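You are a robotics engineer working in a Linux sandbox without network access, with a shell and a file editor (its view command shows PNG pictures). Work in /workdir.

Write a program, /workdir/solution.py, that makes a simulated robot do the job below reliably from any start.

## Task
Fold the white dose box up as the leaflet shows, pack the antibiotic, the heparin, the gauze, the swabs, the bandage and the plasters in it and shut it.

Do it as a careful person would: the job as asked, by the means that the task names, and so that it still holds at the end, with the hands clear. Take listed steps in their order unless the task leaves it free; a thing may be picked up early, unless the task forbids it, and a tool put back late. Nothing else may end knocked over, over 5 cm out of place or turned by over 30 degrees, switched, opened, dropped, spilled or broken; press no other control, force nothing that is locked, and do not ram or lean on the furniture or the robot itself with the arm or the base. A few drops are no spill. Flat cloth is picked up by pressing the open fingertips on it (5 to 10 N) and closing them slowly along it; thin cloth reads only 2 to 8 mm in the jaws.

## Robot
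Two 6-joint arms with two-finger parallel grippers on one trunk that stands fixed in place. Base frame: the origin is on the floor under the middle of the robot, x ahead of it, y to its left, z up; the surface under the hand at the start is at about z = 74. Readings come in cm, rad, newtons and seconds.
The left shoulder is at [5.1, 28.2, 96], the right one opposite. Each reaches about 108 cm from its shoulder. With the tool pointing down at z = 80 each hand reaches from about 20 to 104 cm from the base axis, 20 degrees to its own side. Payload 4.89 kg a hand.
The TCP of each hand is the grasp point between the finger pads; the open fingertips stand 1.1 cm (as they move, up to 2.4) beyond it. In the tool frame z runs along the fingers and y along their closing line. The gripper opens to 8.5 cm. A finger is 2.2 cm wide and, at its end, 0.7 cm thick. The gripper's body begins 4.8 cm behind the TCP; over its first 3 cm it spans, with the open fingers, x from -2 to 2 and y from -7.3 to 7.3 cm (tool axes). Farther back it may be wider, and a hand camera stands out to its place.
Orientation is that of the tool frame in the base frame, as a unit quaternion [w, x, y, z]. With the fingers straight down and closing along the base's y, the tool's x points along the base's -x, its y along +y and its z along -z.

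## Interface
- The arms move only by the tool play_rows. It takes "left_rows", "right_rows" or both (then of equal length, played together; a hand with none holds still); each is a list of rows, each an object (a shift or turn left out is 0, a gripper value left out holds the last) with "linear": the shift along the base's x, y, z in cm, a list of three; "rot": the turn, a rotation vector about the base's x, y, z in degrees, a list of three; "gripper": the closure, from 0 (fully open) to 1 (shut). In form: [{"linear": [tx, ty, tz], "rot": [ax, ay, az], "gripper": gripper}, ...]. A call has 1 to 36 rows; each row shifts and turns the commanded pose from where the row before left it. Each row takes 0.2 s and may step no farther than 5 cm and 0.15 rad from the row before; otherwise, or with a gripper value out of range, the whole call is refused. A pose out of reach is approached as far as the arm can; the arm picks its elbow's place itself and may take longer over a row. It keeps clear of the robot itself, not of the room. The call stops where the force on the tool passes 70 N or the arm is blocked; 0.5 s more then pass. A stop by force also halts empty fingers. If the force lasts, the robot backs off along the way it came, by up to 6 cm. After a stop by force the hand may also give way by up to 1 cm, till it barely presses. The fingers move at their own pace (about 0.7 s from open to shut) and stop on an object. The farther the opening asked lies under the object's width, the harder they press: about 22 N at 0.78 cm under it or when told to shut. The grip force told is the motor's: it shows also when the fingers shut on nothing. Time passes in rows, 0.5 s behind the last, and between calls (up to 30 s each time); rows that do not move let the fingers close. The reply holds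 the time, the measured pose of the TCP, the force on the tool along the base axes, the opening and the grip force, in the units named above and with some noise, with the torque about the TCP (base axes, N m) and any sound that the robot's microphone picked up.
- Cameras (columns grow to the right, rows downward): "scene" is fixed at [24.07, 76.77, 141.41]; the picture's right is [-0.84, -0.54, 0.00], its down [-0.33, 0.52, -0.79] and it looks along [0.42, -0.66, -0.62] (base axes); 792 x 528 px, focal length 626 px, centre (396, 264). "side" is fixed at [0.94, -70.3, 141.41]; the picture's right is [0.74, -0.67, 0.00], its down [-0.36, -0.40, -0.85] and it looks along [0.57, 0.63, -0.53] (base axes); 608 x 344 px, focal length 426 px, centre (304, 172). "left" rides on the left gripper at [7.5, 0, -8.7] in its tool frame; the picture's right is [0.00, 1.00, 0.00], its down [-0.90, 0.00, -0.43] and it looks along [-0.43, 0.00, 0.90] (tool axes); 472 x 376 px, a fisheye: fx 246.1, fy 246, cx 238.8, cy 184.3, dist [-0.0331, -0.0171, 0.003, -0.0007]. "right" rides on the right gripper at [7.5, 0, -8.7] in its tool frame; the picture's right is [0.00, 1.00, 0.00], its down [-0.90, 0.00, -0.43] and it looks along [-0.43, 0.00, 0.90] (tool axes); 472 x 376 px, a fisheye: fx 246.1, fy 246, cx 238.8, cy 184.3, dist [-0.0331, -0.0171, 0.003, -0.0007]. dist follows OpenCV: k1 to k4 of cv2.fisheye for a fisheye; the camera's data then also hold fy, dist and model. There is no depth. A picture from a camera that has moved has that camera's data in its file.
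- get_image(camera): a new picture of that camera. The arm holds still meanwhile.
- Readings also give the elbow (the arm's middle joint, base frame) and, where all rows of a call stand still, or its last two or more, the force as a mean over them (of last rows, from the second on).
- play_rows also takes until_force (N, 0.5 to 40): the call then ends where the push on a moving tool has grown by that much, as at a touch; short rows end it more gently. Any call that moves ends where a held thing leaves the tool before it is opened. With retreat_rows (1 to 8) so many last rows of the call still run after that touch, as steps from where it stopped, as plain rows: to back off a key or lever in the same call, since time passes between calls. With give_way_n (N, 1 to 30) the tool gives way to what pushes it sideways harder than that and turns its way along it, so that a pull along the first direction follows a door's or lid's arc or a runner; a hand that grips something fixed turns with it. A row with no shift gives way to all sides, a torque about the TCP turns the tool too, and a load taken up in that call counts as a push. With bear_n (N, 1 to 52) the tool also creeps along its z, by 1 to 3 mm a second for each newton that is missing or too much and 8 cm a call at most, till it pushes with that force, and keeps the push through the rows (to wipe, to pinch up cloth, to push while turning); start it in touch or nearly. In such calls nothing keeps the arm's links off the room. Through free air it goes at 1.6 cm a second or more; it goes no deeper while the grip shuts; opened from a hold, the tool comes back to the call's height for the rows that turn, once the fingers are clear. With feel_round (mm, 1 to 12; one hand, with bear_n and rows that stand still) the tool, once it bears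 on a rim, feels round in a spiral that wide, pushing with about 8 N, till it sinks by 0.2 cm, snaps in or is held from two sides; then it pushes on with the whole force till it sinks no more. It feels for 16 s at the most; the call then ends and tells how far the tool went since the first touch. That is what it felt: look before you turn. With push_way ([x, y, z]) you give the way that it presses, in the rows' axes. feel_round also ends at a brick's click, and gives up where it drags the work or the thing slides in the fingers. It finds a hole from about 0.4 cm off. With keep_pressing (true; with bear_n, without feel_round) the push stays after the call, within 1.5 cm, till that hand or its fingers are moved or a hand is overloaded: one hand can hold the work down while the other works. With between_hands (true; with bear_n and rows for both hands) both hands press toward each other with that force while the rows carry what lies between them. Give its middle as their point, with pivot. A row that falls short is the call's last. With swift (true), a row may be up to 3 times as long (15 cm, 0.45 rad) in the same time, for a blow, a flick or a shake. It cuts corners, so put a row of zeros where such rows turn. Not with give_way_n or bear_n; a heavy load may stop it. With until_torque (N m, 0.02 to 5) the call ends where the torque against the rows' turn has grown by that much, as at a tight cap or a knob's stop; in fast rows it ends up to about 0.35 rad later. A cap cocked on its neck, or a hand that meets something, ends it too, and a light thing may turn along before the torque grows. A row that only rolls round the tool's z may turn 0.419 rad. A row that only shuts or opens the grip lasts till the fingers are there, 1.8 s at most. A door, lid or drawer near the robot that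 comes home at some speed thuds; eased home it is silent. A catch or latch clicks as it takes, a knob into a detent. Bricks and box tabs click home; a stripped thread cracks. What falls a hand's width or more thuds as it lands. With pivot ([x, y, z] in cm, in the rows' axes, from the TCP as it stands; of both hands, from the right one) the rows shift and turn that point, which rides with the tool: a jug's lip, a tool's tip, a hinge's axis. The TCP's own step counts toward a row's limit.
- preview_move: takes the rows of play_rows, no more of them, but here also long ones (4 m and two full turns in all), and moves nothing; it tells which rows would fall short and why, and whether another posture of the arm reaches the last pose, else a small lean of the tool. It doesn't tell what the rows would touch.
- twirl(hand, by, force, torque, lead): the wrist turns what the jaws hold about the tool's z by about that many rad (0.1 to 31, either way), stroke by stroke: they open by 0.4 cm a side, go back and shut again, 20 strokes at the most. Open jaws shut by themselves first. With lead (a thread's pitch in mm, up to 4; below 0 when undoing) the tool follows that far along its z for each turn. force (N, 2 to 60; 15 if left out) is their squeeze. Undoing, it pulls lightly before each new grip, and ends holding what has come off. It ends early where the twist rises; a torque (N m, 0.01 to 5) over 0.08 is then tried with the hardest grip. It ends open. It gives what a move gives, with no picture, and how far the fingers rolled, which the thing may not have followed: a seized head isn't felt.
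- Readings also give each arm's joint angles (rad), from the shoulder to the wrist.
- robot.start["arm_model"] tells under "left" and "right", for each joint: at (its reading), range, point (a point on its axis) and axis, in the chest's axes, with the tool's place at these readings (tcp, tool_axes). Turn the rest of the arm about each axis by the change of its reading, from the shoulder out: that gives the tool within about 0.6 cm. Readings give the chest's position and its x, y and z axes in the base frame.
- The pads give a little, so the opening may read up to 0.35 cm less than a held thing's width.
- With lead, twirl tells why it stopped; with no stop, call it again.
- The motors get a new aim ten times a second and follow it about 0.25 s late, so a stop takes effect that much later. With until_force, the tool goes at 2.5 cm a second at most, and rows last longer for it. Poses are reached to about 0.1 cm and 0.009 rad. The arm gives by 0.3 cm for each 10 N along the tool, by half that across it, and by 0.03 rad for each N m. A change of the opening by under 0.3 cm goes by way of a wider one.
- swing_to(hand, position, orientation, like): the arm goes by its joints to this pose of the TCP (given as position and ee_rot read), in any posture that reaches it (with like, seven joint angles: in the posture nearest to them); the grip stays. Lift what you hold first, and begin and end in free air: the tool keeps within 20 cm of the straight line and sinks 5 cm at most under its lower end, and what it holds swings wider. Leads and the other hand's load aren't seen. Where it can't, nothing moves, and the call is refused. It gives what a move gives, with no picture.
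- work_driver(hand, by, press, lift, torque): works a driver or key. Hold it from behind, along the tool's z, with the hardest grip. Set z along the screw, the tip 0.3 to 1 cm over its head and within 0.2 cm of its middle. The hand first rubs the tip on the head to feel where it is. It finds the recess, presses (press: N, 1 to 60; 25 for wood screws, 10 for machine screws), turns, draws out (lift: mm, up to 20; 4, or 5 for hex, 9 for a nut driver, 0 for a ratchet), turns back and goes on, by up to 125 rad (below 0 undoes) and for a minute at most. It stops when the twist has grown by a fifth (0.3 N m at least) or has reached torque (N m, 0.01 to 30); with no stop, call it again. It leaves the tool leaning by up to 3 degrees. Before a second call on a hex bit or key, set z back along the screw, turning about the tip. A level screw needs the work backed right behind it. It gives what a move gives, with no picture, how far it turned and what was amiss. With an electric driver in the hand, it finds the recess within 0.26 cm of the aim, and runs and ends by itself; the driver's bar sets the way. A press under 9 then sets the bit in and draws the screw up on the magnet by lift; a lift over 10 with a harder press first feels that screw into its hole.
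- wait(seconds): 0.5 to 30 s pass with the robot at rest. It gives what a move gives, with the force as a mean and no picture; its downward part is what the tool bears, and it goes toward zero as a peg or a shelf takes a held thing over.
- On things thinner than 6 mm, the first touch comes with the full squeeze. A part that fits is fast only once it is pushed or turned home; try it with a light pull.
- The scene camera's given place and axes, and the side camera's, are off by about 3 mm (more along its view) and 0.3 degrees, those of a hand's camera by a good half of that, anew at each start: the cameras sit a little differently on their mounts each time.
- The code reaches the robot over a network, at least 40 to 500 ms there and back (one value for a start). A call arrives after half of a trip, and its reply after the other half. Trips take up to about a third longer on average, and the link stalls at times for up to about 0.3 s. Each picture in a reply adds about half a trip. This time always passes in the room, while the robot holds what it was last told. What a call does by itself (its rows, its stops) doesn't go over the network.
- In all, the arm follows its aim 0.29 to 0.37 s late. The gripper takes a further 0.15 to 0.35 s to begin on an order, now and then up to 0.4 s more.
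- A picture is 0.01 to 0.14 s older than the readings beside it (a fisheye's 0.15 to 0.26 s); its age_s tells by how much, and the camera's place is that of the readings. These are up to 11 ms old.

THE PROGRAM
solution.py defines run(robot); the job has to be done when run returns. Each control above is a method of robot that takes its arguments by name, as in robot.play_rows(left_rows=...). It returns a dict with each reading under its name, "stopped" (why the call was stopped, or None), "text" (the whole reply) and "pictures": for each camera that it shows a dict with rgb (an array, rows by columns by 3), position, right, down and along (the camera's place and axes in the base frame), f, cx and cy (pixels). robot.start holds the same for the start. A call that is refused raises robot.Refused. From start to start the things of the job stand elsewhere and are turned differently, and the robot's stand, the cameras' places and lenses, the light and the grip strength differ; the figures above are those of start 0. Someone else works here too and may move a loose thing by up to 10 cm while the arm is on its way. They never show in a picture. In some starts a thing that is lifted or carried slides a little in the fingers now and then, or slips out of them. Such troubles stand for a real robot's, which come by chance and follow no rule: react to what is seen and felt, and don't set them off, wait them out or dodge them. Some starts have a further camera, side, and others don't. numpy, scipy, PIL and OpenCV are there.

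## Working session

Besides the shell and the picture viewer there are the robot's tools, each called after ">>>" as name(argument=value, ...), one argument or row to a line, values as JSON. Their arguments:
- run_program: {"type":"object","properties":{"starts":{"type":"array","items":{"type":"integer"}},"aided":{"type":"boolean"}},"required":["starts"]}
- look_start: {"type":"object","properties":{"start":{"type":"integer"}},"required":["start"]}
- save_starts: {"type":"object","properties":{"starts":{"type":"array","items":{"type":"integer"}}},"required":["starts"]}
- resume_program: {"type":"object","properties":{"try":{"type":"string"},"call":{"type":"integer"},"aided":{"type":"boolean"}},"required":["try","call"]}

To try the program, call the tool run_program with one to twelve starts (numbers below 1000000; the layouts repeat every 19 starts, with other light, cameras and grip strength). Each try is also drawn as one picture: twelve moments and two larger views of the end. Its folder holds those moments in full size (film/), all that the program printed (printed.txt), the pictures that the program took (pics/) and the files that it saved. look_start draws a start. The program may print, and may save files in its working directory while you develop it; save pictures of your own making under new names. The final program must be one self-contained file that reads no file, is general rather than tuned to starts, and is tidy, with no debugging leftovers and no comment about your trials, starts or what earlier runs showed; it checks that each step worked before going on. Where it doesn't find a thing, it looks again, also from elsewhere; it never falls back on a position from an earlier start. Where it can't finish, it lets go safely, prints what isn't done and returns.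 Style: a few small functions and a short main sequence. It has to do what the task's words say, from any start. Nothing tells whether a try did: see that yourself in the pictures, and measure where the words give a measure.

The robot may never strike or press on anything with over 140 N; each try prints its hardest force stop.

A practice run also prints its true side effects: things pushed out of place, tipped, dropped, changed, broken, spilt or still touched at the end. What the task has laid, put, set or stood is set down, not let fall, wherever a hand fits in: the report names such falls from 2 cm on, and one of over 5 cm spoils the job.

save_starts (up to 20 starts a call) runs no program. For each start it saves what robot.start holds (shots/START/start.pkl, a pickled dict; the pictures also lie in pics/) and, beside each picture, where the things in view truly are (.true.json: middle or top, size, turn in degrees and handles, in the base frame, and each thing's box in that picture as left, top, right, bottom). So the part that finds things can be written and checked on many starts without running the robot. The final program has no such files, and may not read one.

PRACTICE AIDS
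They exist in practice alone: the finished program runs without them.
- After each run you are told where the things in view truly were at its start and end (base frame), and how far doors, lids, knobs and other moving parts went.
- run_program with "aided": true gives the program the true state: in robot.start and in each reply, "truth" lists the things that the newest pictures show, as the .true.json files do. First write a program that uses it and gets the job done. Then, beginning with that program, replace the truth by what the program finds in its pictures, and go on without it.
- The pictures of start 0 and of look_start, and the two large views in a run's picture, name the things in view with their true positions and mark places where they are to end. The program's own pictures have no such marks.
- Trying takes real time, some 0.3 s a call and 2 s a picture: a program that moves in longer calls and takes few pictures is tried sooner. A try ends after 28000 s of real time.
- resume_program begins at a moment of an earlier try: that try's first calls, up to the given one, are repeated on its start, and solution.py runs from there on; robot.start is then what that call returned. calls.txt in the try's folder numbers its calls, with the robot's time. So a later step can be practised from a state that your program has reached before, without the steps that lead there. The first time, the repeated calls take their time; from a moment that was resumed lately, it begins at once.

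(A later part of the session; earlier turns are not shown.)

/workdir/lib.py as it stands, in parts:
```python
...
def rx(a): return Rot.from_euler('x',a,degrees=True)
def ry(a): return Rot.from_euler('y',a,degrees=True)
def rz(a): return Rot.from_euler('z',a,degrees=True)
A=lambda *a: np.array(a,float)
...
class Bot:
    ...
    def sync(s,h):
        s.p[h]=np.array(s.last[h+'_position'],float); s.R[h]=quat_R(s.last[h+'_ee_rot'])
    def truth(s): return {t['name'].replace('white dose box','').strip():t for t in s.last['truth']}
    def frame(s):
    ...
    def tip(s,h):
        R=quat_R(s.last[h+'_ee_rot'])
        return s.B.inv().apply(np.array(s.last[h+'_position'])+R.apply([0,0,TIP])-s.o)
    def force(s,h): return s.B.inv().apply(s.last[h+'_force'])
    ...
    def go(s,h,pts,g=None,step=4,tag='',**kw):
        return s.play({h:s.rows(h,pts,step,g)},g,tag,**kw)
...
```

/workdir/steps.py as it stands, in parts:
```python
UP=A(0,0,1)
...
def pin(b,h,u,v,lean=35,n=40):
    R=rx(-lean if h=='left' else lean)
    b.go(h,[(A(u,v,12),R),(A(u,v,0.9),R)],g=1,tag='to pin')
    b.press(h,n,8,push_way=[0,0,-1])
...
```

```bash
cd /workdir && echo ------- && cat lib.py && echo ------- && cat steps.py && echo ------- && cat exp.py
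```

```text
-------
import numpy as np, cv2, pickle, time
T0=time.time()
from scipy.spatial.transform import Rotation as Rot, Slerp
def quat_R(q): return Rot.from_quat([q[1],q[2],q[3],q[0]])
DOWN=Rot.from_quat([0,1,0,0])
def rx(a): return Rot.from_euler('x',a,degrees=True)
def ry(a): return Rot.from_euler('y',a,degrees=True)
def rz(a): return Rot.from_euler('z',a,degrees=True)
A=lambda *a: np.array(a,float)
np.set_printoptions(precision=2,suppress=True,linewidth=200)
TIP=2.4
class Bot:
    def __init__(s,robot):
        s.r=robot; s.last=robot.start; s.p={}; s.R={}; s.parts={}
        for h in('left','right'): s.sync(h)
        s.frame()
    def sync(s,h):
        s.p[h]=np.array(s.last[h+'_position'],float); s.R[h]=quat_R(s.last[h+'_ee_rot'])
    def truth(s): return {t['name'].replace('white dose box','').strip():t for t in s.last['truth']}
    def frame(s):
        T=s.truth()
        if '' not in T: return
        b=T['']; s.o=A(b['centre'][0],b['centre'][1],74); yaw=b['yaw']-180
        s.B=rz(yaw); num=0;den=30.
        for k,m in(('inner wall',(0,15.65)),('wall top',(0,14.95)),('lid flap',(0,-33.25)),('lid',(0,-14.95)),('front wall',(0,9.65)),('back wall',(0,-9.65)),('left side',(11.15,0)),('right side',(-11.15,0))):
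            if k in T:
                q=s.B.inv().apply(np.array(T[k]['pivot'])-s.o)
                if m[0]==0: num+=-q[0]*q[1]; den+=q[1]**2
                else: num+=q[0]*q[1]; den+=q[0]**2
        s.B=rz(yaw+np.clip(np.degrees(num/den),-.5,.5))
    def tip(s,h):
        R=quat_R(s.last[h+'_ee_rot'])
        return s.B.inv().apply(np.array(s.last[h+'_position'])+R.apply([0,0,TIP])-s.o)
    def force(s,h): return s.B.inv().apply(s.last[h+'_force'])
    def rows(s,h,pts,step,g):
        rows=[];p,R=s.p[h],s.R[h]
        for q,Q in pts:
            Q=s.B*Q*DOWN; q=s.o+s.B.apply(q)
            t0=p+R.apply([0,0,TIP]); rv=(Q*R.inv()).as_rotvec()
            n=int(max(1,np.ceil(np.linalg.norm(q-t0)/step),np.ceil(np.linalg.norm(rv)/0.14)))
            for k in range(1,n+1):
                Rk=Rot.from_rotvec(rv*k/n)*R; pk=t0+(q-t0)*k/n-Rk.apply([0,0,TIP])
                rows.append((pk,Rk))
            p,R=rows[-1]
        return rows
    def play(s,P,g=None,tag='',**kw):
        n=max(len(v) for v in P.values())
        for a in range(0,n,36):
            args={}
            for h,v in P.items():
                rr=[]
                for k in range(a,min(n,a+36)):
                    p,R=v[min(k,len(v)-1)]
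                    row={'linear':[float(x) for x in p-s.p[h]],'rot':[float(x) for x in (R*s.R[h].inv()).as_rotvec(degrees=True)]}
                    if g is not None: row['gripper']=float(g[min(k,len(g)-1)]) if hasattr(g,'__len__') else g
                    rr.append(row); s.p[h],s.R[h]=p,R
                args[h+'_rows']=rr
            s.last=s.r.play_rows(**args,**kw)
            if s.last['stopped'] or 'bear_n' in kw or 'out of reach' in s.last['text']:
                for h in P: s.sync(h)
                break
        s.show(tag,list(P))
        return s.last
    def go(s,h,pts,g=None,step=4,tag='',**kw):
        return s.play({h:s.rows(h,pts,step,g)},g,tag,**kw)
    def show(s,tag,hs=('left','right')):
        L=s.last; T=s.truth()
        extra=[l for l in L['text'].split('\n') if not l.startswith(('t:','left_','right_','chest','left joints','right joints','taken'))]
        b=T.get('',{})
        print(f"[{L['t']} w{time.time()-T0:.0f}] {tag}",' '.join(f"{h[0]}:{s.tip(h)} F{s.force(h).round(1)} o{L[h+'_opening']}" for h in hs),'|',' '.join(extra).replace('the force on the tool changed by as much as was asked; the commanded pose now lies on the row','F').replace("'s line, as far along as the tool got",'')[:160],'| box',b.get('centre'),b.get('yaw'),b.get('tilt'),{''.join(w[0] for w in k.split())if len(k.split())>1 else k:t['now'] for k,t in T.items() if 'now' in t and abs(t['now'])>0.5})
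    def pic(s,c):
        r=s.r.get_image(camera=c); s.last['truth']=r.get('truth'); pickle.dump((c,{k:v for k,v in r.items() if k!='pictures'},{k:v for k,v in s.last.items() if k!='pictures'},r['pictures'][c]),open(f'pic_{s.last["t"]:06.1f}_{c}.pkl','wb')); return r['pictures'][c]
    def wait(s,t,tag='wait'):
        s.last=s.r.wait(seconds=t); s.show(tag)
    def press(s,h,n,rows=4,tag='press',**kw):
        s.last=s.r.play_rows(**{h+'_rows':[{}]*rows},bear_n=n,keep_pressing=True,**kw); s.sync(h); s.show(tag)
-------
UP=A(0,0,1)
def G(o): return float(np.clip(1-o/8.5,0,1))
def pin(b,h,u,v,lean=35,n=40):
    R=rx(-lean if h=='left' else lean)
    b.go(h,[(A(u,v,12),R),(A(u,v,0.9),R)],g=1,tag='to pin')
    b.press(h,n,8,push_way=[0,0,-1])
def unpin(b,h,z=14):
    R=b.B.inv()*b.R[h]*DOWN.inv()
    b.go(h,[(b.tip(h)+A(0,0,2.5),R),(b.tip(h)+A(0,0,z),R)],tag='unpin'); b.sync(h)
def pry(b,h,hinge,out,r,R,n,top=48,low=0.0):
    """friction lift"""
    at=lambda a,d=0:(hinge+out*(r*np.cos(np.radians(a))+1.1+d)+UP*(r*np.sin(np.radians(a))+low-0.1),R)
    p=at(0,0.6)[0]
    b.go(h,[(p+UP*10,R),(p+UP*1,R),(p+UP*0.2,R),(p-UP*0.25,R)],g=1,tag='beside')
    d=-n*0.036
    for k in range(3):
        b.go(h,[(at(0,d)[0]-UP*0.25,R)]*(3 if k==0 else 3),step=0.3,tag='edge')
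        f=b.force(h)@out
        if abs(f-n)<0.2*n: break
        d-=(n-f)*0.036
    b.go(h,[at(a,d) for a in np.linspace(0,top,13)[1:]]+[at(top,d)]*2,tag='pry')
    b.go(h,[at(top,0.8),at(top/2,0.8),(p+UP*0.6,R)],step=1.5,tag='let go')
def side(b,h,sg,v,lean=15,most=140,holds=(10,)):
    R=rx(-lean if h=='left' else lean); out=A(sg,0,0); hinge=A(sg*11.15,v,0)
    pry(b,h,hinge,out,5.35,R,20,low=0.1)
    P=[(hinge+out*(5.35*np.cos(a)+1.1)+UP*max(0.4,5.35*np.sin(a)-1.4),R) for a in np.radians(np.linspace(18,90,10))]
    P+=[(hinge+out*(4*np.cos(a)+0.15*np.sin(a)+1.1)+UP*(0.25+4*np.sin(a)-0.15*np.cos(a)),R) for a in np.radians(np.linspace(90,most,7))]
    for k,t in enumerate(holds):
        b.go(h,P[8 if k else 0:],tag='over'); b.wait(t)
        b.go(h,P[:9:-3]+[(hinge+out*3.5+UP*4.,R)],tag='released')
    b.go(h,[(hinge+out*3.5+UP*9,R)],tag='up')
def ear(b,h,su,sv,lean=15,gap=1.8,hold=1):
    R=rx(-lean if h=='left' else lean)*rz(-90 if h=='left' else 90); o=5.0; H=A(su*11.15,sv*9.35,3.0)
    at=lambda a:(H+A(su*(-4*np.sin(np.radians(a))+o/2+0.35),sv*4*np.cos(np.radians(a)),0),R)
    b.go(h,[(at(-45)[0]+UP*7,R),at(-45)],g=G(o),tag='beside ear')
    b.go(h,[at(a) for a in np.linspace(-45,135,14)],tag='sweep')
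    end=H+A(su*(0.15-gap/2),-sv*3.8,0)
    p=at(135)[0]; n=6
    b.go(h,[(p+(end-p)*k/n,R) for k in range(1,n+1)],g=[G(o+(gap-o)*k/n) for k in range(1,n+1)],tag='pinch')
    b.wait(hold)
    b.go(h,[(end+UP*4,R),(end+UP*8,R)],step=2,tag='off')
def front(b,u=0):
    h='left';R=rx(0);out=A(0,1,0);hinge=A(u,9.65,0)
    pry(b,h,hinge,out,11.2,rz(-90),12,top=35)
    b.go(h,[(A(u,23,6),rz(-90)),(A(u,24,6),R)],tag='turn')
    o=4.6; sh=o/2+0.65
    P=[(hinge+out*(11.2*np.cos(a)+sh)+UP*max(0.6,11.2*np.sin(a)-1.5),R) for a in np.radians(np.linspace(10,90,14))]
    b.go(h,P,g=G(o),tag='wall up')
    C=A(u,9.4,5.45)
    P=[(C+out*(4*np.cos(a)+sh)+UP*(4*np.sin(a)+0.2),R) for a in np.radians(np.linspace(90,170,8))]
    b.go(h,P,tag='over')
    b.pic('right')
    b.go(h,[(A(u,9.9-o/2,5.2),R),(A(u,9.9-o/2,3.5),R)],step=0.5,tag='down')
    b.go(h,[(A(u,9.9-o/2,1.2),R)],step=0.5,tag='down')
    for o1,o2 in((4.6,3),(3,1.8),(1.8,0)):
        oo=np.linspace(o1,o2,5)[1:]
        b.go(h,[(A(u,9.8-max(x,1.0)/2,1.2),R) for x in oo],g=[G(x) for x in oo],tag='pinch')
    b.wait(1)
    b.go(h,[(A(u,9.3,1.2),R)]*3,g=G(3),tag='open')
    b.go(h,[(A(u,9.3,12),R)],tag='up')
-------
def run(robot):
    b=Bot(robot)
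    pin(b,'right',0,-5)
    side(b,'left',1,6,holds=(2,5,10,20) if b.o[1]>9 else (10,)); b.frame()
    side(b,'left',-1,6); b.frame()
    b.pic('left')
    ear(b,'left',-1,1); ear(b,'left',1,1); b.frame()
    b.pic('left');b.pic('scene')
    front(b)
    b.pic('left');b.pic('scene')
```

```bash
cd /workdir && cat kin.py && echo ------ && cat dev.py && echo ------ && cat mont.py && cat last.sh && ls runs v | head -100
```

```text
import numpy as np, pickle
from scipy.spatial.transform import Rotation as Rot
M=pickle.load(open('/workdir/shots/0/start.pkl','rb'))['arm_model']
J=[0,1,3,4,5,6]
def rod(a,t):
    K=np.array([[0,-a[2],a[1]],[a[2],0,-a[0]],[-a[1],a[0],0]]); return np.eye(3)+np.sin(t)*K+(1-np.cos(t))*K@K
class Arm:
    def __init__(s,h):
        m=M[h]; s.h=h; s.q0=np.array(m['at'])[J]; s.P=np.array(m['point'])[J]+[0,0,96]; s.A=np.array(m['axis'])[J]; s.A/=np.linalg.norm(s.A,axis=1)[:,None]
        s.tcp=np.array(m['tcp'])+[0,0,96]; s.R0=np.diag([-1.,1,-1]); s.lim=np.array(m['range'])[J]; s.q=s.q0.copy()
    def fk(s,q):
        R=np.eye(3);t=np.zeros(3);P=[];A=[]
        for i in range(6):
            p=R@s.P[i]+t;a=R@s.A[i];P.append(p);A.append(a)
            r=rod(a,q[i]-s.q0[i]);R=r@R;t=r@(t-p)+p
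        return R@s.tcp+t,R@s.R0,np.array(P),np.array(A)
    def ik(s,p,R,it=30):
        q=s.q.copy()
        for k in range(it):
            x,X,P,A=s.fk(q); E=R@X.T
            w=Rot.from_matrix(E).as_rotvec()
            e=np.r_[p-x,20*w]
            if np.linalg.norm(e)<0.01: break
            Jm=np.vstack([np.cross(A,x-P).T,20*A.T])
            d=np.linalg.solve(Jm.T@Jm+np.eye(6)*0.3,Jm.T@e); d*=min(1,0.3/np.abs(d).max())
            q=np.clip(q+d,s.lim[:,0],s.lim[:,1])
        s.q=q; return np.linalg.norm(e)
    def caps(s,opening=0):
        x,X,P,A=s.fk(s.q); T=lambda *a: x+X@np.array(a,float)
        n=lambda v:v/np.linalg.norm(v)
        w1,w2,w3=P[3],P[4],P[5]; a1=n(w2-w1); a2=n(w3-w2); z=X[:,2]
        o=opening/2; dz=2.4-1.3*(opening/8.5)**2
        C=[('fore',P[2],w1,4.2),('upper',P[1],P[2]+a1*12.6,5.5),('w1',w1-a1*3,w2-a1*1,4.1),('w2',w2-a2*2,w3,4.1),('w3',w3-z*2.5,w3+z*8,4.1),
           ('body',T(0,0,-14),T(0,0,-10),4.1),('cam',T(7.5,0,-9.7),T(8.2,0,-11),2.3),('mount',T(3,0,-13),T(7.5,0,-11),1.2)]
        for sg in(1,-1):
            for ex in(0.7,-0.7): C+=[('pad',T(ex,sg*(o+0.35),dz-0.35),T(ex,sg*(o+0.35),dz-3.5),0.38)]
            C+=[('foll',T(0,sg*(o+0.6),dz-3.2),T(0,sg*(o+2.0),dz-5.3),1.1),('coup',T(0,sg*(o+2.0),dz-5.3),T(0,sg*(5.2+o*0.2),-6.6-o*0.5),1.1),('link',T(0,sg*(o+0.9),dz-5.2),T(0,sg*1.3,-7.7),1.4)]
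        return C
def pts(C):
    P=[];r=[];N=[]
    for nme,a,b,rad in C:
        k=max(2,int(np.linalg.norm(b-a)/max(0.6,rad*0.5))+1)
        P+=list(np.linspace(a,b,k));r+=[rad]*k;N+=[nme]*k
    return np.array(P),np.array(r),N
def clearance(C1,C2):
    P,r,N=pts(C1);Q,q,K=pts(C2)
    D=np.linalg.norm(P[:,None]-Q[None],axis=2)-r[:,None]-q[None]
    i,j=np.unravel_index(D.argmin(),D.shape); return round(D[i,j],1),N[i],K[j]
DOWN=Rot.from_quat([0,1,0,0])
def rx(a): return Rot.from_euler('x',a,degrees=True)
def ry(a): return Rot.from_euler('y',a,degrees=True)
def rz(a): return Rot.from_euler('z',a,degrees=True)
def put(arm,box,tip,R,path=True):
    B=rz(box[2]);Q=B*R*DOWN;p=np.array([box[0],box[1],74])+B.apply(tip)-Q.apply([0,0,2.4])
    x,X,_,_=arm.fk(arm.q);X=Rot.from_matrix(X);rv=(Q*X.inv()).as_rotvec()
    n=int(np.linalg.norm(rv)/0.4)+1
    for k in range(1,n+1): e=arm.ik(x+(p-x)*k/n,(Rot.from_rotvec(rv*k/n)*X).as_matrix(),30 if k==n else 5)
    return e
BOXES=[(63.8,9.6,-17),(55.3,5.8,0),(70.5,3.4,-19),(73.6,.2,19),(70.7,14.8,-9),(65.4,.4,9),(66,8.3,11),(63.9,-2.2,7),(65.5,6.3,-17),(74.4,13.1,17),(75.5,11,8),(73.7,.1,-10),(77,6.1,-3),(65.1,6.3,-27),(61.2,-1.8,-18),(70.1,15.9,4),(72.7,5.6,4),(61.7,4.3,12),(78,-2.9,11)]
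------
import numpy as np, cv2, json, pickle, glob
from mont import mont
def load(f):
    c=json.load(open(f[:-4]+'.json')); c={k:(np.array(v) if isinstance(v,list) else v) for k,v in c.items()}
    c['rgb']=cv2.imread(f)[:,:,::-1].copy(); return c
def project(c,P):
    d=np.asarray(P,float)-c['position']
    x=d@c['right'];y=d@c['down'];z=d@c['along']
    if c.get('model')=='fisheye':
        r=np.hypot(x,y)+1e-9; th=np.arctan2(r,z); k=c['dist']; t2=th*th
        td=th*(1+t2*(k[0]+t2*(k[1]+t2*(k[2]+t2*k[3]))))
        td=np.where(th>1.3,10,td)
        return np.stack([c['cx']+c['f']*td*x/r,c['cy']+c['fy']*td*y/r],-1)
    z=np.maximum(z,1e-3)
    return np.stack([c['cx']+c['f']*x/z,c['cy']+c['f']*y/z],-1)
def ortho(c,o,ex,ey,w,h,s):
    X,Y=np.meshgrid(np.arange(int(w*s))/s,np.arange(int(h*s))/s)
    P=np.asarray(o)+X[...,None]*ex+Y[...,None]*ey
    uv=project(c,P).astype(np.float32)
    return cv2.remap(c['rgb'],uv[...,0],uv[...,1],cv2.INTER_CUBIC)
def truth(i):
    T={}
    for f in glob.glob(f'shots/{i}/pics/*.true.json'):
        for t in json.load(open(f))['things']: T[t['name']]=t
    return T
------
import sys,cv2,numpy as np
def mont(files,out,cols,scale=1.0,labels=None):
    ims=[cv2.imread(f) if isinstance(f,str) else f for f in files]
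    ims=[cv2.resize(i,None,fx=scale,fy=scale,interpolation=cv2.INTER_AREA if scale<1 else cv2.INTER_CUBIC) for i in ims]
    h=max(i.shape[0] for i in ims);w=max(i.shape[1] for i in ims)
    rows=(len(ims)+cols-1)//cols
    M=np.zeros((rows*h,cols*w,3),np.uint8)
    for k,i in enumerate(ims):
        r,c=divmod(k,cols);M[r*h:r*h+i.shape[0],c*w:c*w+i.shape[1]]=i
        l=labels[k] if labels else (files[k].split('/')[-1][:-4] if isinstance(files[k],str) else str(k))
        cv2.putText(M,l,(c*w+3,r*h+14),cv2.FONT_HERSHEY_SIMPLEX,0.5,(0,255,255),1)
    cv2.imwrite(out,M)
if __name__=='__main__':
    mont(sys.argv[4:],sys.argv[1],int(sys.argv[2]),float(sys.argv[3]))
#!/bin/bash
# usage: last.sh N [from] [to] : compact log of the Nth last run
d=$(ls -d runs/*/ | tail -$1 | head -1); echo $d
sed -n "${2:-1},${3:-999}p" ${d}printed.txt | sed -E "s/ +/ /g; s/\[ /[/g; s/\| \| box \[([0-9.]+), ([-0-9.]+), [0-9.]+\] ([-0-9.]+) /| \1 \2 \3 /; s/'//g; s/ w[0-9]+\]/]/"
runs:
002_start0
003_start0
004_start0
005_start0
006_start0
007_start0
008_start0
009_start0
009_start13
009_start8

v:
a.png
b.png
```

```bash
cd /workdir && ./last.sh 3 | cut -c1-260 | head -70; ls runs/009_start0 runs/009_start0/film
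```

```text
runs/009_start0/
[3.0] to pin r:[0.17 -5.06 0.78] F[-0.1 -0.6 0.1] o0.0 | 63.8 9.6 163.0 0 {}
[5.5] press l:[-7.48 13.9 30.49] F[-0.5 0.6 0. ] o8.5 r:[0.19 -5.03 0.4 ] F[-7.9 -3.9 40.4] o0.0 | 63.9 9.6 163.0 0 {}
[9.2] beside l:[18.14 6.01 0.09] F[-2.1 -1. 4.2] o0.02 | 63.9 9.6 163.0 0 {}
[11.4] edge l:[17.45 6.17 0.1 ] F[17.6 3.2 2.7] o0.02 | 63.8 9.6 163.0 0 {}
[15.0] pry l:[15.37 6.13 4.29] F[10. 1.8 4.9] o0.02 | 63.7 9.7 163.0 0 {ls: 50.7}
[18.0] let go l:[18.23 6. 0.61] F[-0. -0.3 -0.5] o0.02 | 63.7 9.7 163.0 0 {ls: 21.9}
[22.2] over l:[9.48 5.91 3.17] F[2.9 -1.4 3.5] o0.02 | 63.7 9.7 163.0 0 {ls: 133.4}
[24.9] wait l:[9.46 5.92 3.14] F[2.5 -2.5 1.5] o0.02 r:[0.15 -4.97 0.4 ] F[-9.1 -3.1 40.4] o0.0 | 63.7 9.7 163.0 0 {ls: 133.9}
[26.5] released l:[14.41 5.89 3.84] F[0.2 -0.2 -0.5] o0.02 | 63.8 9.7 163.0 0 {ls: 74.6}
[29.1] over l:[9.46 5.98 3.18] F[2.7 -2.2 2.9] o0.02 | 63.8 9.7 163.0 0 {ls: 133.7}
[34.8] wait l:[9.45 6. 3.17] F[2.5 -1.6 2.8] o0.02 r:[0.17 -4.96 0.4 ] F[-8.4 -2.1 39.5] o0.0 | 63.8 9.7 163.0 0 {ls: 134.0}
[36.4] released l:[14.7 5.92 4.08] F[0.7 -0.1 -1. ] o0.02 | 63.8 9.7 163.0 0 {ls: 79.1}
[39.0] over l:[9.37 5.96 3.13] F[4.6 -2.1 3.1] o0.02 | 63.8 9.7 163.0 0 {lfe: -0.9, ls: 134.9, lbe: -0.9}
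[49.7] wait l:[9.35 5.98 3.12] F[5.1 0.4 3.1] o0.02 r:[0.2 -4.91 0.41] F[-6.6 -1.9 40. ] o0.0 | 63.8 9.7 163.0 0 {lfe: -1.7, ls: 135.2, lbe: -1.7}
[51.3] released l:[14.66 6.02 4.03] F[0.5 -0.6 -0.6] o0.02 | 63.8 9.7 163.0 0 {lfe: -1.3, ls: 80.4, lbe: -1.3}
[54.0] over l:[9.45 5.98 3.09] F[0.8 -1.6 3.5] o0.02 | 63.8 9.7 163.0 0 {lfe: -1.3, ls: 134.6, lbe: -1.3}
[74.6] wait l:[9.46 6.01 3.08] F[1.4 -0.7 2.9] o0.02 r:[0.25 -4.9 0.4 ] F[-5.5 -1. 40. ] o0.0 | 63.8 9.7 163.0 0 {lfe: -1.3, ls: 134.6, lbe: -1.3}
[76.2] released l:[14.69 6.03 3.93] F[0.7 0. -0.1] o0.02 | 63.8 9.7 163.0 0 {lfe: -1.3, ls: 80.4, lbe: -1.3}
[77.5] up l:[14.58 6.04 8.85] F[0.2 -1. -0.2] o0.02 | 63.8 9.7 163.0 0 {lfe: -1.3, ls: 80.4, lbe: -1.3}
[81.1] beside l:[-18.13 6.03 0.09] F[-4.2 0.1 10.9] o0.02 | 63.8 9.7 163.0 0 {lbe: -1.3, ls: 80.4}
[83.4] edge l:[-17.38 6.04 0.08] F[-17.8 0.9 14.5] o0.02 | 63.9 9.6 163.0 0 {lbe: -1.3, ls: 80.4}
[87.0] pry l:[-15.04 5.93 3.92] F[-0.8 0.2 -0.2] o0.02 | 64.1 9.5 163.0 0 {lbe: -1.3, ls: 80.3}
[89.0] let go l:[-18.13 5.98 0.56] F[0.1 0.6 -0.7] o0.02 | 64.1 9.5 163.0 0 {lbe: -1.3, ls: 80.3}
[93.3] over l:[-9.23 6. 2.91] F[0.1 -0.2 -1.4] o0.02 | 64.1 9.5 163.0 0 {lbe: -1.3, ls: 80.3}
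[103.9] wait l:[-9.24 6. 2.92] F[0. 0.3 0.4] o0.02 r:[0.51 -5.07 0.4 ] F[1.8 -1.4 38.3] o0.0 | 64.1 9.5 163.0 0 {lbe: -1.3, ls: 80.3}
[105.5] released l:[-14.6 6.07 3.97] F[1. -0.2 0.7] o0.02 | 64.1 9.5 163.0 0 {lbe: -1.3, ls: 80.3}
[106.8] up l:[-14.68 6.04 8.86] F[-0.6 0. -0.1] o0.02 | 64.1 9.5 163.0 0 {lbe: -1.3, ls: 80.3}
[110.6] beside ear l:[-16.64 12.21 2.94] F[0.5 -0.6 -0.6] o5.01 | 64.1 9.5 163.0 0 {lbe: -1.3, ls: 80.3}
[114.2] sweep l:[-11.21 6.56 2.91] F[-0.1 0.2 -0.4] o5.01 | 64.1 9.5 163.0 0 {lbe: -1.3, ls: 80.3}
[116.3] pinch l:[-10.33 5.54 2.94] F[-0.2 -0.3 0.2] o1.84 | 64.1 9.5 163.0 0 {lbe: -1.3, ls: 80.3}
[118.0] wait l:[-10.34 5.53 2.94] F[1.3 0.2 -0.4] o1.84 r:[0.19 -4.96 0.4 ] F[1.2 -2.1 37.6] o0.0 | 64.1 9.5 163.0 0 {lbe: -1.3, ls: 80.3}
[119.6] off l:[-10.5 5.51 11. ] F[0.3 0.5 0.5] o1.84 | 64.1 9.5 163.0 0 {lbe: -1.3, ls: 80.3}
[122.5] beside ear l:[17.05 12.2 3. ] F[-0.8 -0.7 0.4] o5.03 | 64.1 9.5 163.0 0 {lfe: -1.2, lbe: -1.3, ls: 80.3}
[126.1] sweep l:[11.19 6.61 2.93] F[-0.3 0.9 -0.1] o5.03 | 64.1 9.5 163.0 0 {lfe: 141.6, ls: 80.1, lbe: -1.3, wt: 0.6}
[128.8] pinch l:[10.51 5.62 3.04] F[0.4 0.2 -0.6] o1.81 | 64.1 9.5 163.0 0 {lfe: 162.6, ls: 88.9, lbe: -1.3, wt: 0.6}
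[130.5] wait l:[10.51 5.62 3.04] F[0.6 0.7 0. ] o1.81 r:[0.18 -4.96 0.4 ] F[2. -2.1 38.8] o0.0 | 64.1 9.5 163.0 0 {lfe: 162.6, ls: 88.9, lbe: -1.2, wt: 0.6}
[132.3] off l:[10.49 5.51 11.28] F[-0.3 0.3 0. ] o1.72 | 64.1 9.5 163.0 0 {lfe: 91.8, ls: 80.6, lbe: -1.2}
[135.6] beside l:[0.08 22.51 -0.01] F[-3.6 -2.7 7.8] o0.01 | 64.1 9.5 163.0 0 {wt: 0.6, lbe: -1.2, ls: 80.6}
[137.6] edge l:[0.2 21.88 -0.02] F[0.1 10.7 6.7] o0.01 | 64.1 9.5 163.0 0 {wt: 0.6, lbe: -1.2, ls: 80.6, lfe: 91.8}
[141.3] pry l:[0.15 19.7 6.44] F[1.5 3. -0.1] o0.01 | 64.1 9.5 163.0 0 {iw: 9.3, wt: 10.4, fw: 26.6, lbe: -1.2, ls: 80.6, lfe: 91.8}
[143.3] let go l:[0. 22.62 0.54] F[-0.2 -0.8 0.3] o0.01 | 64.1 9.5 163.0 0 {wt: -0.7, fw: 6.2, lbe: -1.2, ls: 80.6}
[146.9] turn l:[0.02 23.98 5.98] F[-0. 0.4 -0.9] o0.01 | 64.1 9.5 163.0 0 {wt: -0.7, lbe: -1.2, ls: 80.6, fw: 6.2}
[150.8] wall up l:[0.1 12.64 9.68] F[0.1 -0.5 -0.1] o4.63 | 64.1 9.5 163.0 0 {wt: -0.7, fw: 6.2, lfe: 91.8, lbe: -1.2, ls: 80.6}
[153.2] over l:[0.13 8.43 6.4 ] F[-0.2 -0.1 0.2] o4.63 | 64.1 9.5 163.0 0 {fw: 6.2, lfe: 91.8, wt: -0.7, lbe: -1.2, ls: 80.6}
[155.6] down l:[0.03 7.62 3.54] F[0.6 0.4 -0.2] o4.63 | 64.1 9.5 163.0 0 {fw: 6.2, lfe: 91.8, wt: -0.7, lbe: -1.2, ls: 80.6}
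[157.5] down l:[0.07 7.58 1.22] F[0.4 0.3 0. ] o4.63 | 64.1 9.5 163.0 0 {fw: 6.2, wt: -0.7, lfe: 91.8, lbe: -1.2, ls: 80.6}
[159.1] pinch l:[0.07 8.28 1.25] F[0.7 0.1 0.2] o3.04 | 64.1 9.5 163.0 0 {fw: 6.2, wt: -0.7, lfe: 91.8, lbe: -1.2, ls: 80.6}
[161.6] pinch l:[0.12 8.93 1.26] F[-0.6 0.3 1.2] o1.82 | 64.1 9.5 163.0 0 {fw: 6.2, wt: -0.7, lfe: 91.8, lbe: -1.2, ls: 80.6}
[163.5] pinch l:[0.09 9.3 1.19] F[-0.2 0.8 0.3] o0.0 | 64.1 9.5 163.0 0 {fw: 6.2, wt: -0.7, lfe: 91.8, lbe: -1.2, ls: 80.6}
[165.2] wait l:[0.12 9.22 1.23] F[1.6 0.5 0. ] o0.0 r:[0.17 -4.95 0.4 ] F[-0.2 -2.1 38.1] o0.0 | 64.1 9.5 163.0 0 {fw: 6.2, wt: -0.7, lfe: 91.8, lbe: -1.2, ls: 80.6}
[167.2] open l:[0.14 9.28 1.18] F[-0.3 0.6 0.6] o3.01 | 64.1 9.5 163.0 0 {fw: 6.2, wt: -0.7, lfe: 91.8, lbe: -1.2, ls: 80.6}
[168.6] up l:[-0.07 9.06 11.95] F[0. -0.4 -0.6] o3.01 | 64.1 9.5 163.0 0 {lbe: -1.2, ls: 80.6, lfe: 91.8, fw: 6.2, wt: -0.7}
runs/009_start0:
calls.txt
film
film.png
pic_0106.8_left.pkl
pic_0132.3_left.pkl
pic_0132.3_scene.pkl
pic_0153.2_right.pkl
pic_0168.6_left.pkl
pic_0168.6_scene.pkl
pics
printed.txt
solution.py

runs/009_start0/film:
00_0s.png
01_11s.png
02_25s.png
03_50s.png
04_81s.png
05_93s.png
06_104s.png
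07_118s.png
08_133s.png
09_151s.png
10_169s.png
11_169s.png
```

View /workdir/start0/pics/000_scene.png

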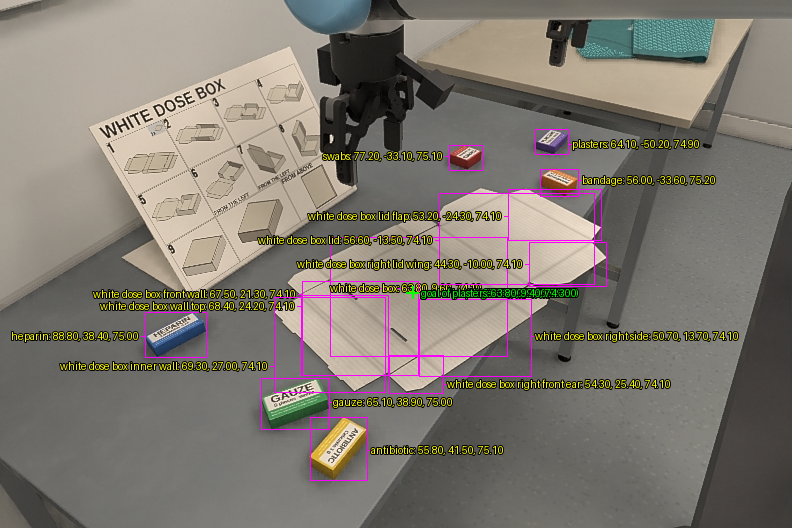

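```bash
cd /workdir && python3 - <<'E'
s=open('lib.py').read()
s=s.replace("T0=time.time()\n","T0=time.time()\nLOG=open('log.txt','w')\ndef log(*a): print(*a,file=LOG,flush=True)\n",1)
s=s.replace('        print(f"[{L[\'t\']} w','        log(f"[{L[\'t\']} w')
open('lib.py','w').write(s)
E
sed -i 's/printed.txt/log.txt/' last.sh
cat > exp.py <<'E'
def ang(b,k):
    t=b.truth().get(k); return t['now'] if t else None
def trial(b,h,name,hinge,out,r,R,N,Fz,mode='pos',rows=3):
    at=lambda a,d,z:(hinge+out*(r*np.cos(np.radians(a))+1.1+d)+UP*(r*np.sin(np.radians(a))+z),R)
    b.go(h,[at(0,0.7,2),at(0,0.7,0.5),at(0,0.7,0.0)],g=1,tag='beside')
    z=0
    for k in range(4):
        f=b.force(h)[2]
        if abs(f-Fz)<1.5: break
        z-=np.clip((Fz-f)*0.025,-0.2,0.2)
        b.go(h,[at(0,0.7,z)]*3,tag='z')
    z0=b.tip(h)[2]
    top=np.degrees(1.1/r)
    if mode=='pos':
        d=-N*0.036
        for k in range(4):
            b.go(h,[at(0,d,z)]*3,step=0.3,tag='edge')
            f=b.force(h)@out
            if abs(f-N)<0.1*N or d<-2.0: break
            d-=(N-f)*0.036
        F=b.force(h); t=b.tip(h)
        b.go(h,[at(a,d,z) for a in np.linspace(0,top,rows+1)[1:]],tag='lift')
    else:
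        d=0.7
        b.go(h,[at(0,d,z)]*10+[at(a,d,z) for a in np.linspace(0,top,rows+1)[1:]],tag='lift',bear_n=N,push_way=list(b.B.apply(-out)))
        F=b.force(h); t=b.tip(h)
    print(name,mode,'N',N,'Fz',Fz,'z0 %.2f d %.2f'%(z0,d),F.round(0),'t',t,'->',ang(b,name),b.force(h).round(0))
    b.go(h,[at(top,0.9,0.3),at(0,0.9,2.5)],step=1.5,tag='let go')
    if mode!='pos': b.go(h,[at(0,0.9,2.5)]*2); b.sync(h)
    b.frame()
def run(robot):
    b=Bot(robot)
    pin(b,'right',0,-5,n=45)
    h='left'
    H=lambda sg:A(sg*11.15,6,0)
    b.go(h,[(A(-18,6,8),rx(-15))],g=1)
    for N,Fz,R,mode in((20,3,rx(-15),'pos'),(15,3,rx(-15),'pos'),(10,3,rx(-15),'pos'),(28,3,rx(-15),'pos'),(20,10,rx(-15),'pos'),
                  (15,3,rx(-15)*ry(-3),'pos'),(15,3,rx(-15)*ry(3),'pos'),(15,3,rx(-30),'pos'),(15,3,rx(-5),'pos'),(15,3,rx(-15)*rz(20),'pos'),(15,3,rx(-15)*rz(-20),'pos'),(22,3,rx(-15),'bear'),(15,3,rx(-15),'bear')):
        print(R.as_rotvec(degrees=True).round(0),end=' ')
        trial(b,h,'right side',H(-1),A(-1,0,0),5.35,R,N,Fz,mode)
E
cat lib.py steps.py exp.py > solution.py
```

```text
(no output)
```

>>> run_program(
  starts=[0],
  aided=true,
)

```text
start 0: the program ran to its end; ended at 132 s after 77 calls; force stops 0; side effects: dose box is still touched; picture: runs/010_start0/film.png
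truly, at the start (base frame, cm): white dose box middle [63.8, 9.6, 74.1], turned 163.0 degrees; antibiotic middle [55.8, 41.5, 75.1], turned 90.0 degrees; white dose box inside top [63.8, 9.4, 74.3], turned 163.0 degrees; heparin middle [88.8, 38.4, 75.0], turned -105.0 degrees; gauze middle [65.1, 38.9, 75.0], turned -122.0 degrees; swabs middle [77.2, -33.1, 75.1], turned 83.0 degrees; bandage middle [56.0, -33.6, 75.2], turned -12.0 degrees; plasters middle [64.1, -50.2, 74.9], turned -92.0 degrees; white dose box right front ear middle [54.3, 25.4, 74.1], turned to -0.0 degrees (shut 90.0, open 0.0); white dose box wall top middle [68.4, 24.2, 74.1], turned to -0.0 degrees (shut 90.0, open 0.0); white dose box front wall middle [67.5, 21.3, 74.1], turned to -0.0 degrees (shut 90.0, open 0.0); white dose box inner wall middle [69.3, 27.0, 74.1], turned to -0.0 degrees (shut 90.0, open 0.0); white dose box lid middle [56.6, -13.5, 74.1], turned to 0.0 degrees (shut 90.0, open 0.0); white dose box lid flap middle [53.2, -24.3, 74.1], turned to 0.0 degrees (shut 90.0, open 0.0); white dose box right lid wing middle [44.3, -10.0, 74.1], turned to 0.0 degrees (shut 90.0, open 0.0); white dose box right side middle [50.7, 13.7, 74.1], turned to 0.0 degrees (shut 90.0, open 0.0)
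truly, at the end (base frame, cm): white dose box middle [64.9, 9.2, 74.1], turned 160.0 degrees; antibiotic middle [55.8, 41.5, 75.1], turned 90.0 degrees; white dose box inside top [64.8, 9.1, 74.3], turned 160.0 degrees; heparin middle [88.8, 38.4, 75.0], turned -105.0 degrees; gauze middle [65.1, 38.9, 75.0], turned -122.0 degrees; swabs middle [77.2, -33.1, 75.1], turned 83.0 degrees; bandage middle [56.0, -33.6, 75.2], turned -12.0 degrees; plasters middle [64.1, -50.2, 74.9], turned -92.0 degrees; white dose box back wall middle [60.6, -2.3, 74.2], turned to 0.3 degrees (shut 90.0, open 0.0); white dose box right front ear middle [56.3, 25.6, 74.2], turned to 0.1 degrees (shut 90.0, open 0.0); white dose box right side middle [51.9, 14.1, 74.2], turned to 0.4 degrees (shut 90.0, open 0.0); white dose box left back ear middle [73.5, -7.1, 74.2], turned to 0.2 degrees (shut 90.0, open 0.0); white dose box right back ear middle [47.7, 2.6, 74.2], turned to 0.7 degrees (shut 90.0, open 0.0); white dose box left side middle [77.8, 4.4, 74.2], turned to 0.2 degrees (shut 90.0, open 0.0); white dose box lid middle [56.4, -13.4, 74.2], turned to -0.3 degrees (shut 90.0, open 0.0); white dose box front wall middle [69.2, 20.8, 74.2], turned to 0.4 degrees (shut 90.0, open 0.0)
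truly, parts that move: white dose box right front ear turns from 90 (shut) to 0 (open) degrees: -0 at the start, -0 to 0.1 on the way, 0.1 at the end; white dose box wall top turns from 90 (shut) to 0 (open) degrees: -0 at the start, -0 to -0 on the way, -0 at the end; white dose box front wall turns from 90 (shut) to 0 (open) degrees: -0 at the start, -0 to 0.4 on the way, 0.4 at the end; white dose box inner wall turns from 90 (shut) to 0 (open) degrees: -0 at the start, -0 to -0 on the way, -0 at the end; white dose box lid turns from 90 (shut) to 0 (open) degrees: 0 at the start, -0.3 to 0 on the way, -0.3 at the end; white dose box lid flap turns from 90 (shut) to 0 (open) degrees: 0 at the start, 0 to 0 on the way, 0 at the end; white dose box right lid wing turns from 90 (shut) to 0 (open) degrees: 0 at the start, 0 to 0 on the way, 0 at the end; white dose box right side turns from 90 (shut) to 0 (open) degrees: 0 at the start, 0 to 9.8 on the way, 0.4 at the end
[-15.   0.   0.] right side pos N 20 Fz 3 z0 0.08 d -1.05 [-19.   6.  10.] t [-17.11   6.12   0.1 ] -> 7.8 [-11.   6.  -2.]
[-15.   0.   0.] right side pos N 15 Fz 3 z0 0.08 d -0.55 [-15.   1.   4.] t [-17.52   6.     0.07] -> 9.8 [-13.   5.  -1.]
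[-15.   0.   0.] right side pos N 10 Fz 3 z0 0.10 d -0.29 [-10.   0.   7.] t [-17.48   6.01   0.1 ] -> 7.8 [-6. -1. -2.]
[-15.   0.   0.] right side pos N 28 Fz 3 z0 0.10 d -1.25 [-26.   7.  11.] t [-17.2    6.19   0.1 ] -> 9.0 [-18.   8.   0.]
[-15.   0.   0.] right side pos N 20 Fz 10 z0 0.07 d -0.72 [-21.   3.  14.] t [-17.56   6.08   0.09] -> 6.3 [-20.   6.   0.]
[-15.  -3.   0.] right side pos N 15 Fz 3 z0 0.14 d -0.54 [-15.   1.   8.] t [-17.54   6.09   0.1 ] -> 8.4 [-13.   3.  -0.]
[-15.   3.  -0.] right side pos N 15 Fz 3 z0 0.13 d -0.54 [-16.   0.  10.] t [-17.56   6.08   0.14] -> 7.6 [-10.   3.  -2.]
[-30.   0.   0.] right side pos N 15 Fz 3 z0 0.21 d -0.65 [-16.   2.  10.] t [-17.54   6.12   0.21] -> 9.0 [-16.   4.  -0.]
[-5.  0.  0.] right side pos N 15 Fz 3 z0 0.02 d -0.74 [-16.   0.   6.] t [-17.56   6.03   0.02] -> 8.8 [-14.   1.  -0.]
[-15.   3.  20.] right side pos N 15 Fz 3 z0 0.18 d -0.61 [-14.   3.  11.] t [-17.45   6.13   0.16] -> 0.5 [-2. -0. -0.]
[-15.  -3. -20.] right side pos N 15 Fz 3 z0 0.16 d -1.98 [-6. -2. 10.] t [-16.15   6.08   0.33] -> 0.1 [-1.  1.  0.]
[-15.   0.   0.] right side bear N 22 Fz 3 z0 0.09 d 0.70 [-18.   5.  -1.] t [-17.32   6.27   0.8 ] -> 7.7 [-18.   5.  -1.]
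[-15.   0.   0.] right side bear N 15 Fz 3 z0 0.09 d 0.70 [-12.   3.  -1.] t [-17.45   6.06   0.9 ] -> 8.9 [-12.   3.  -1.]
```

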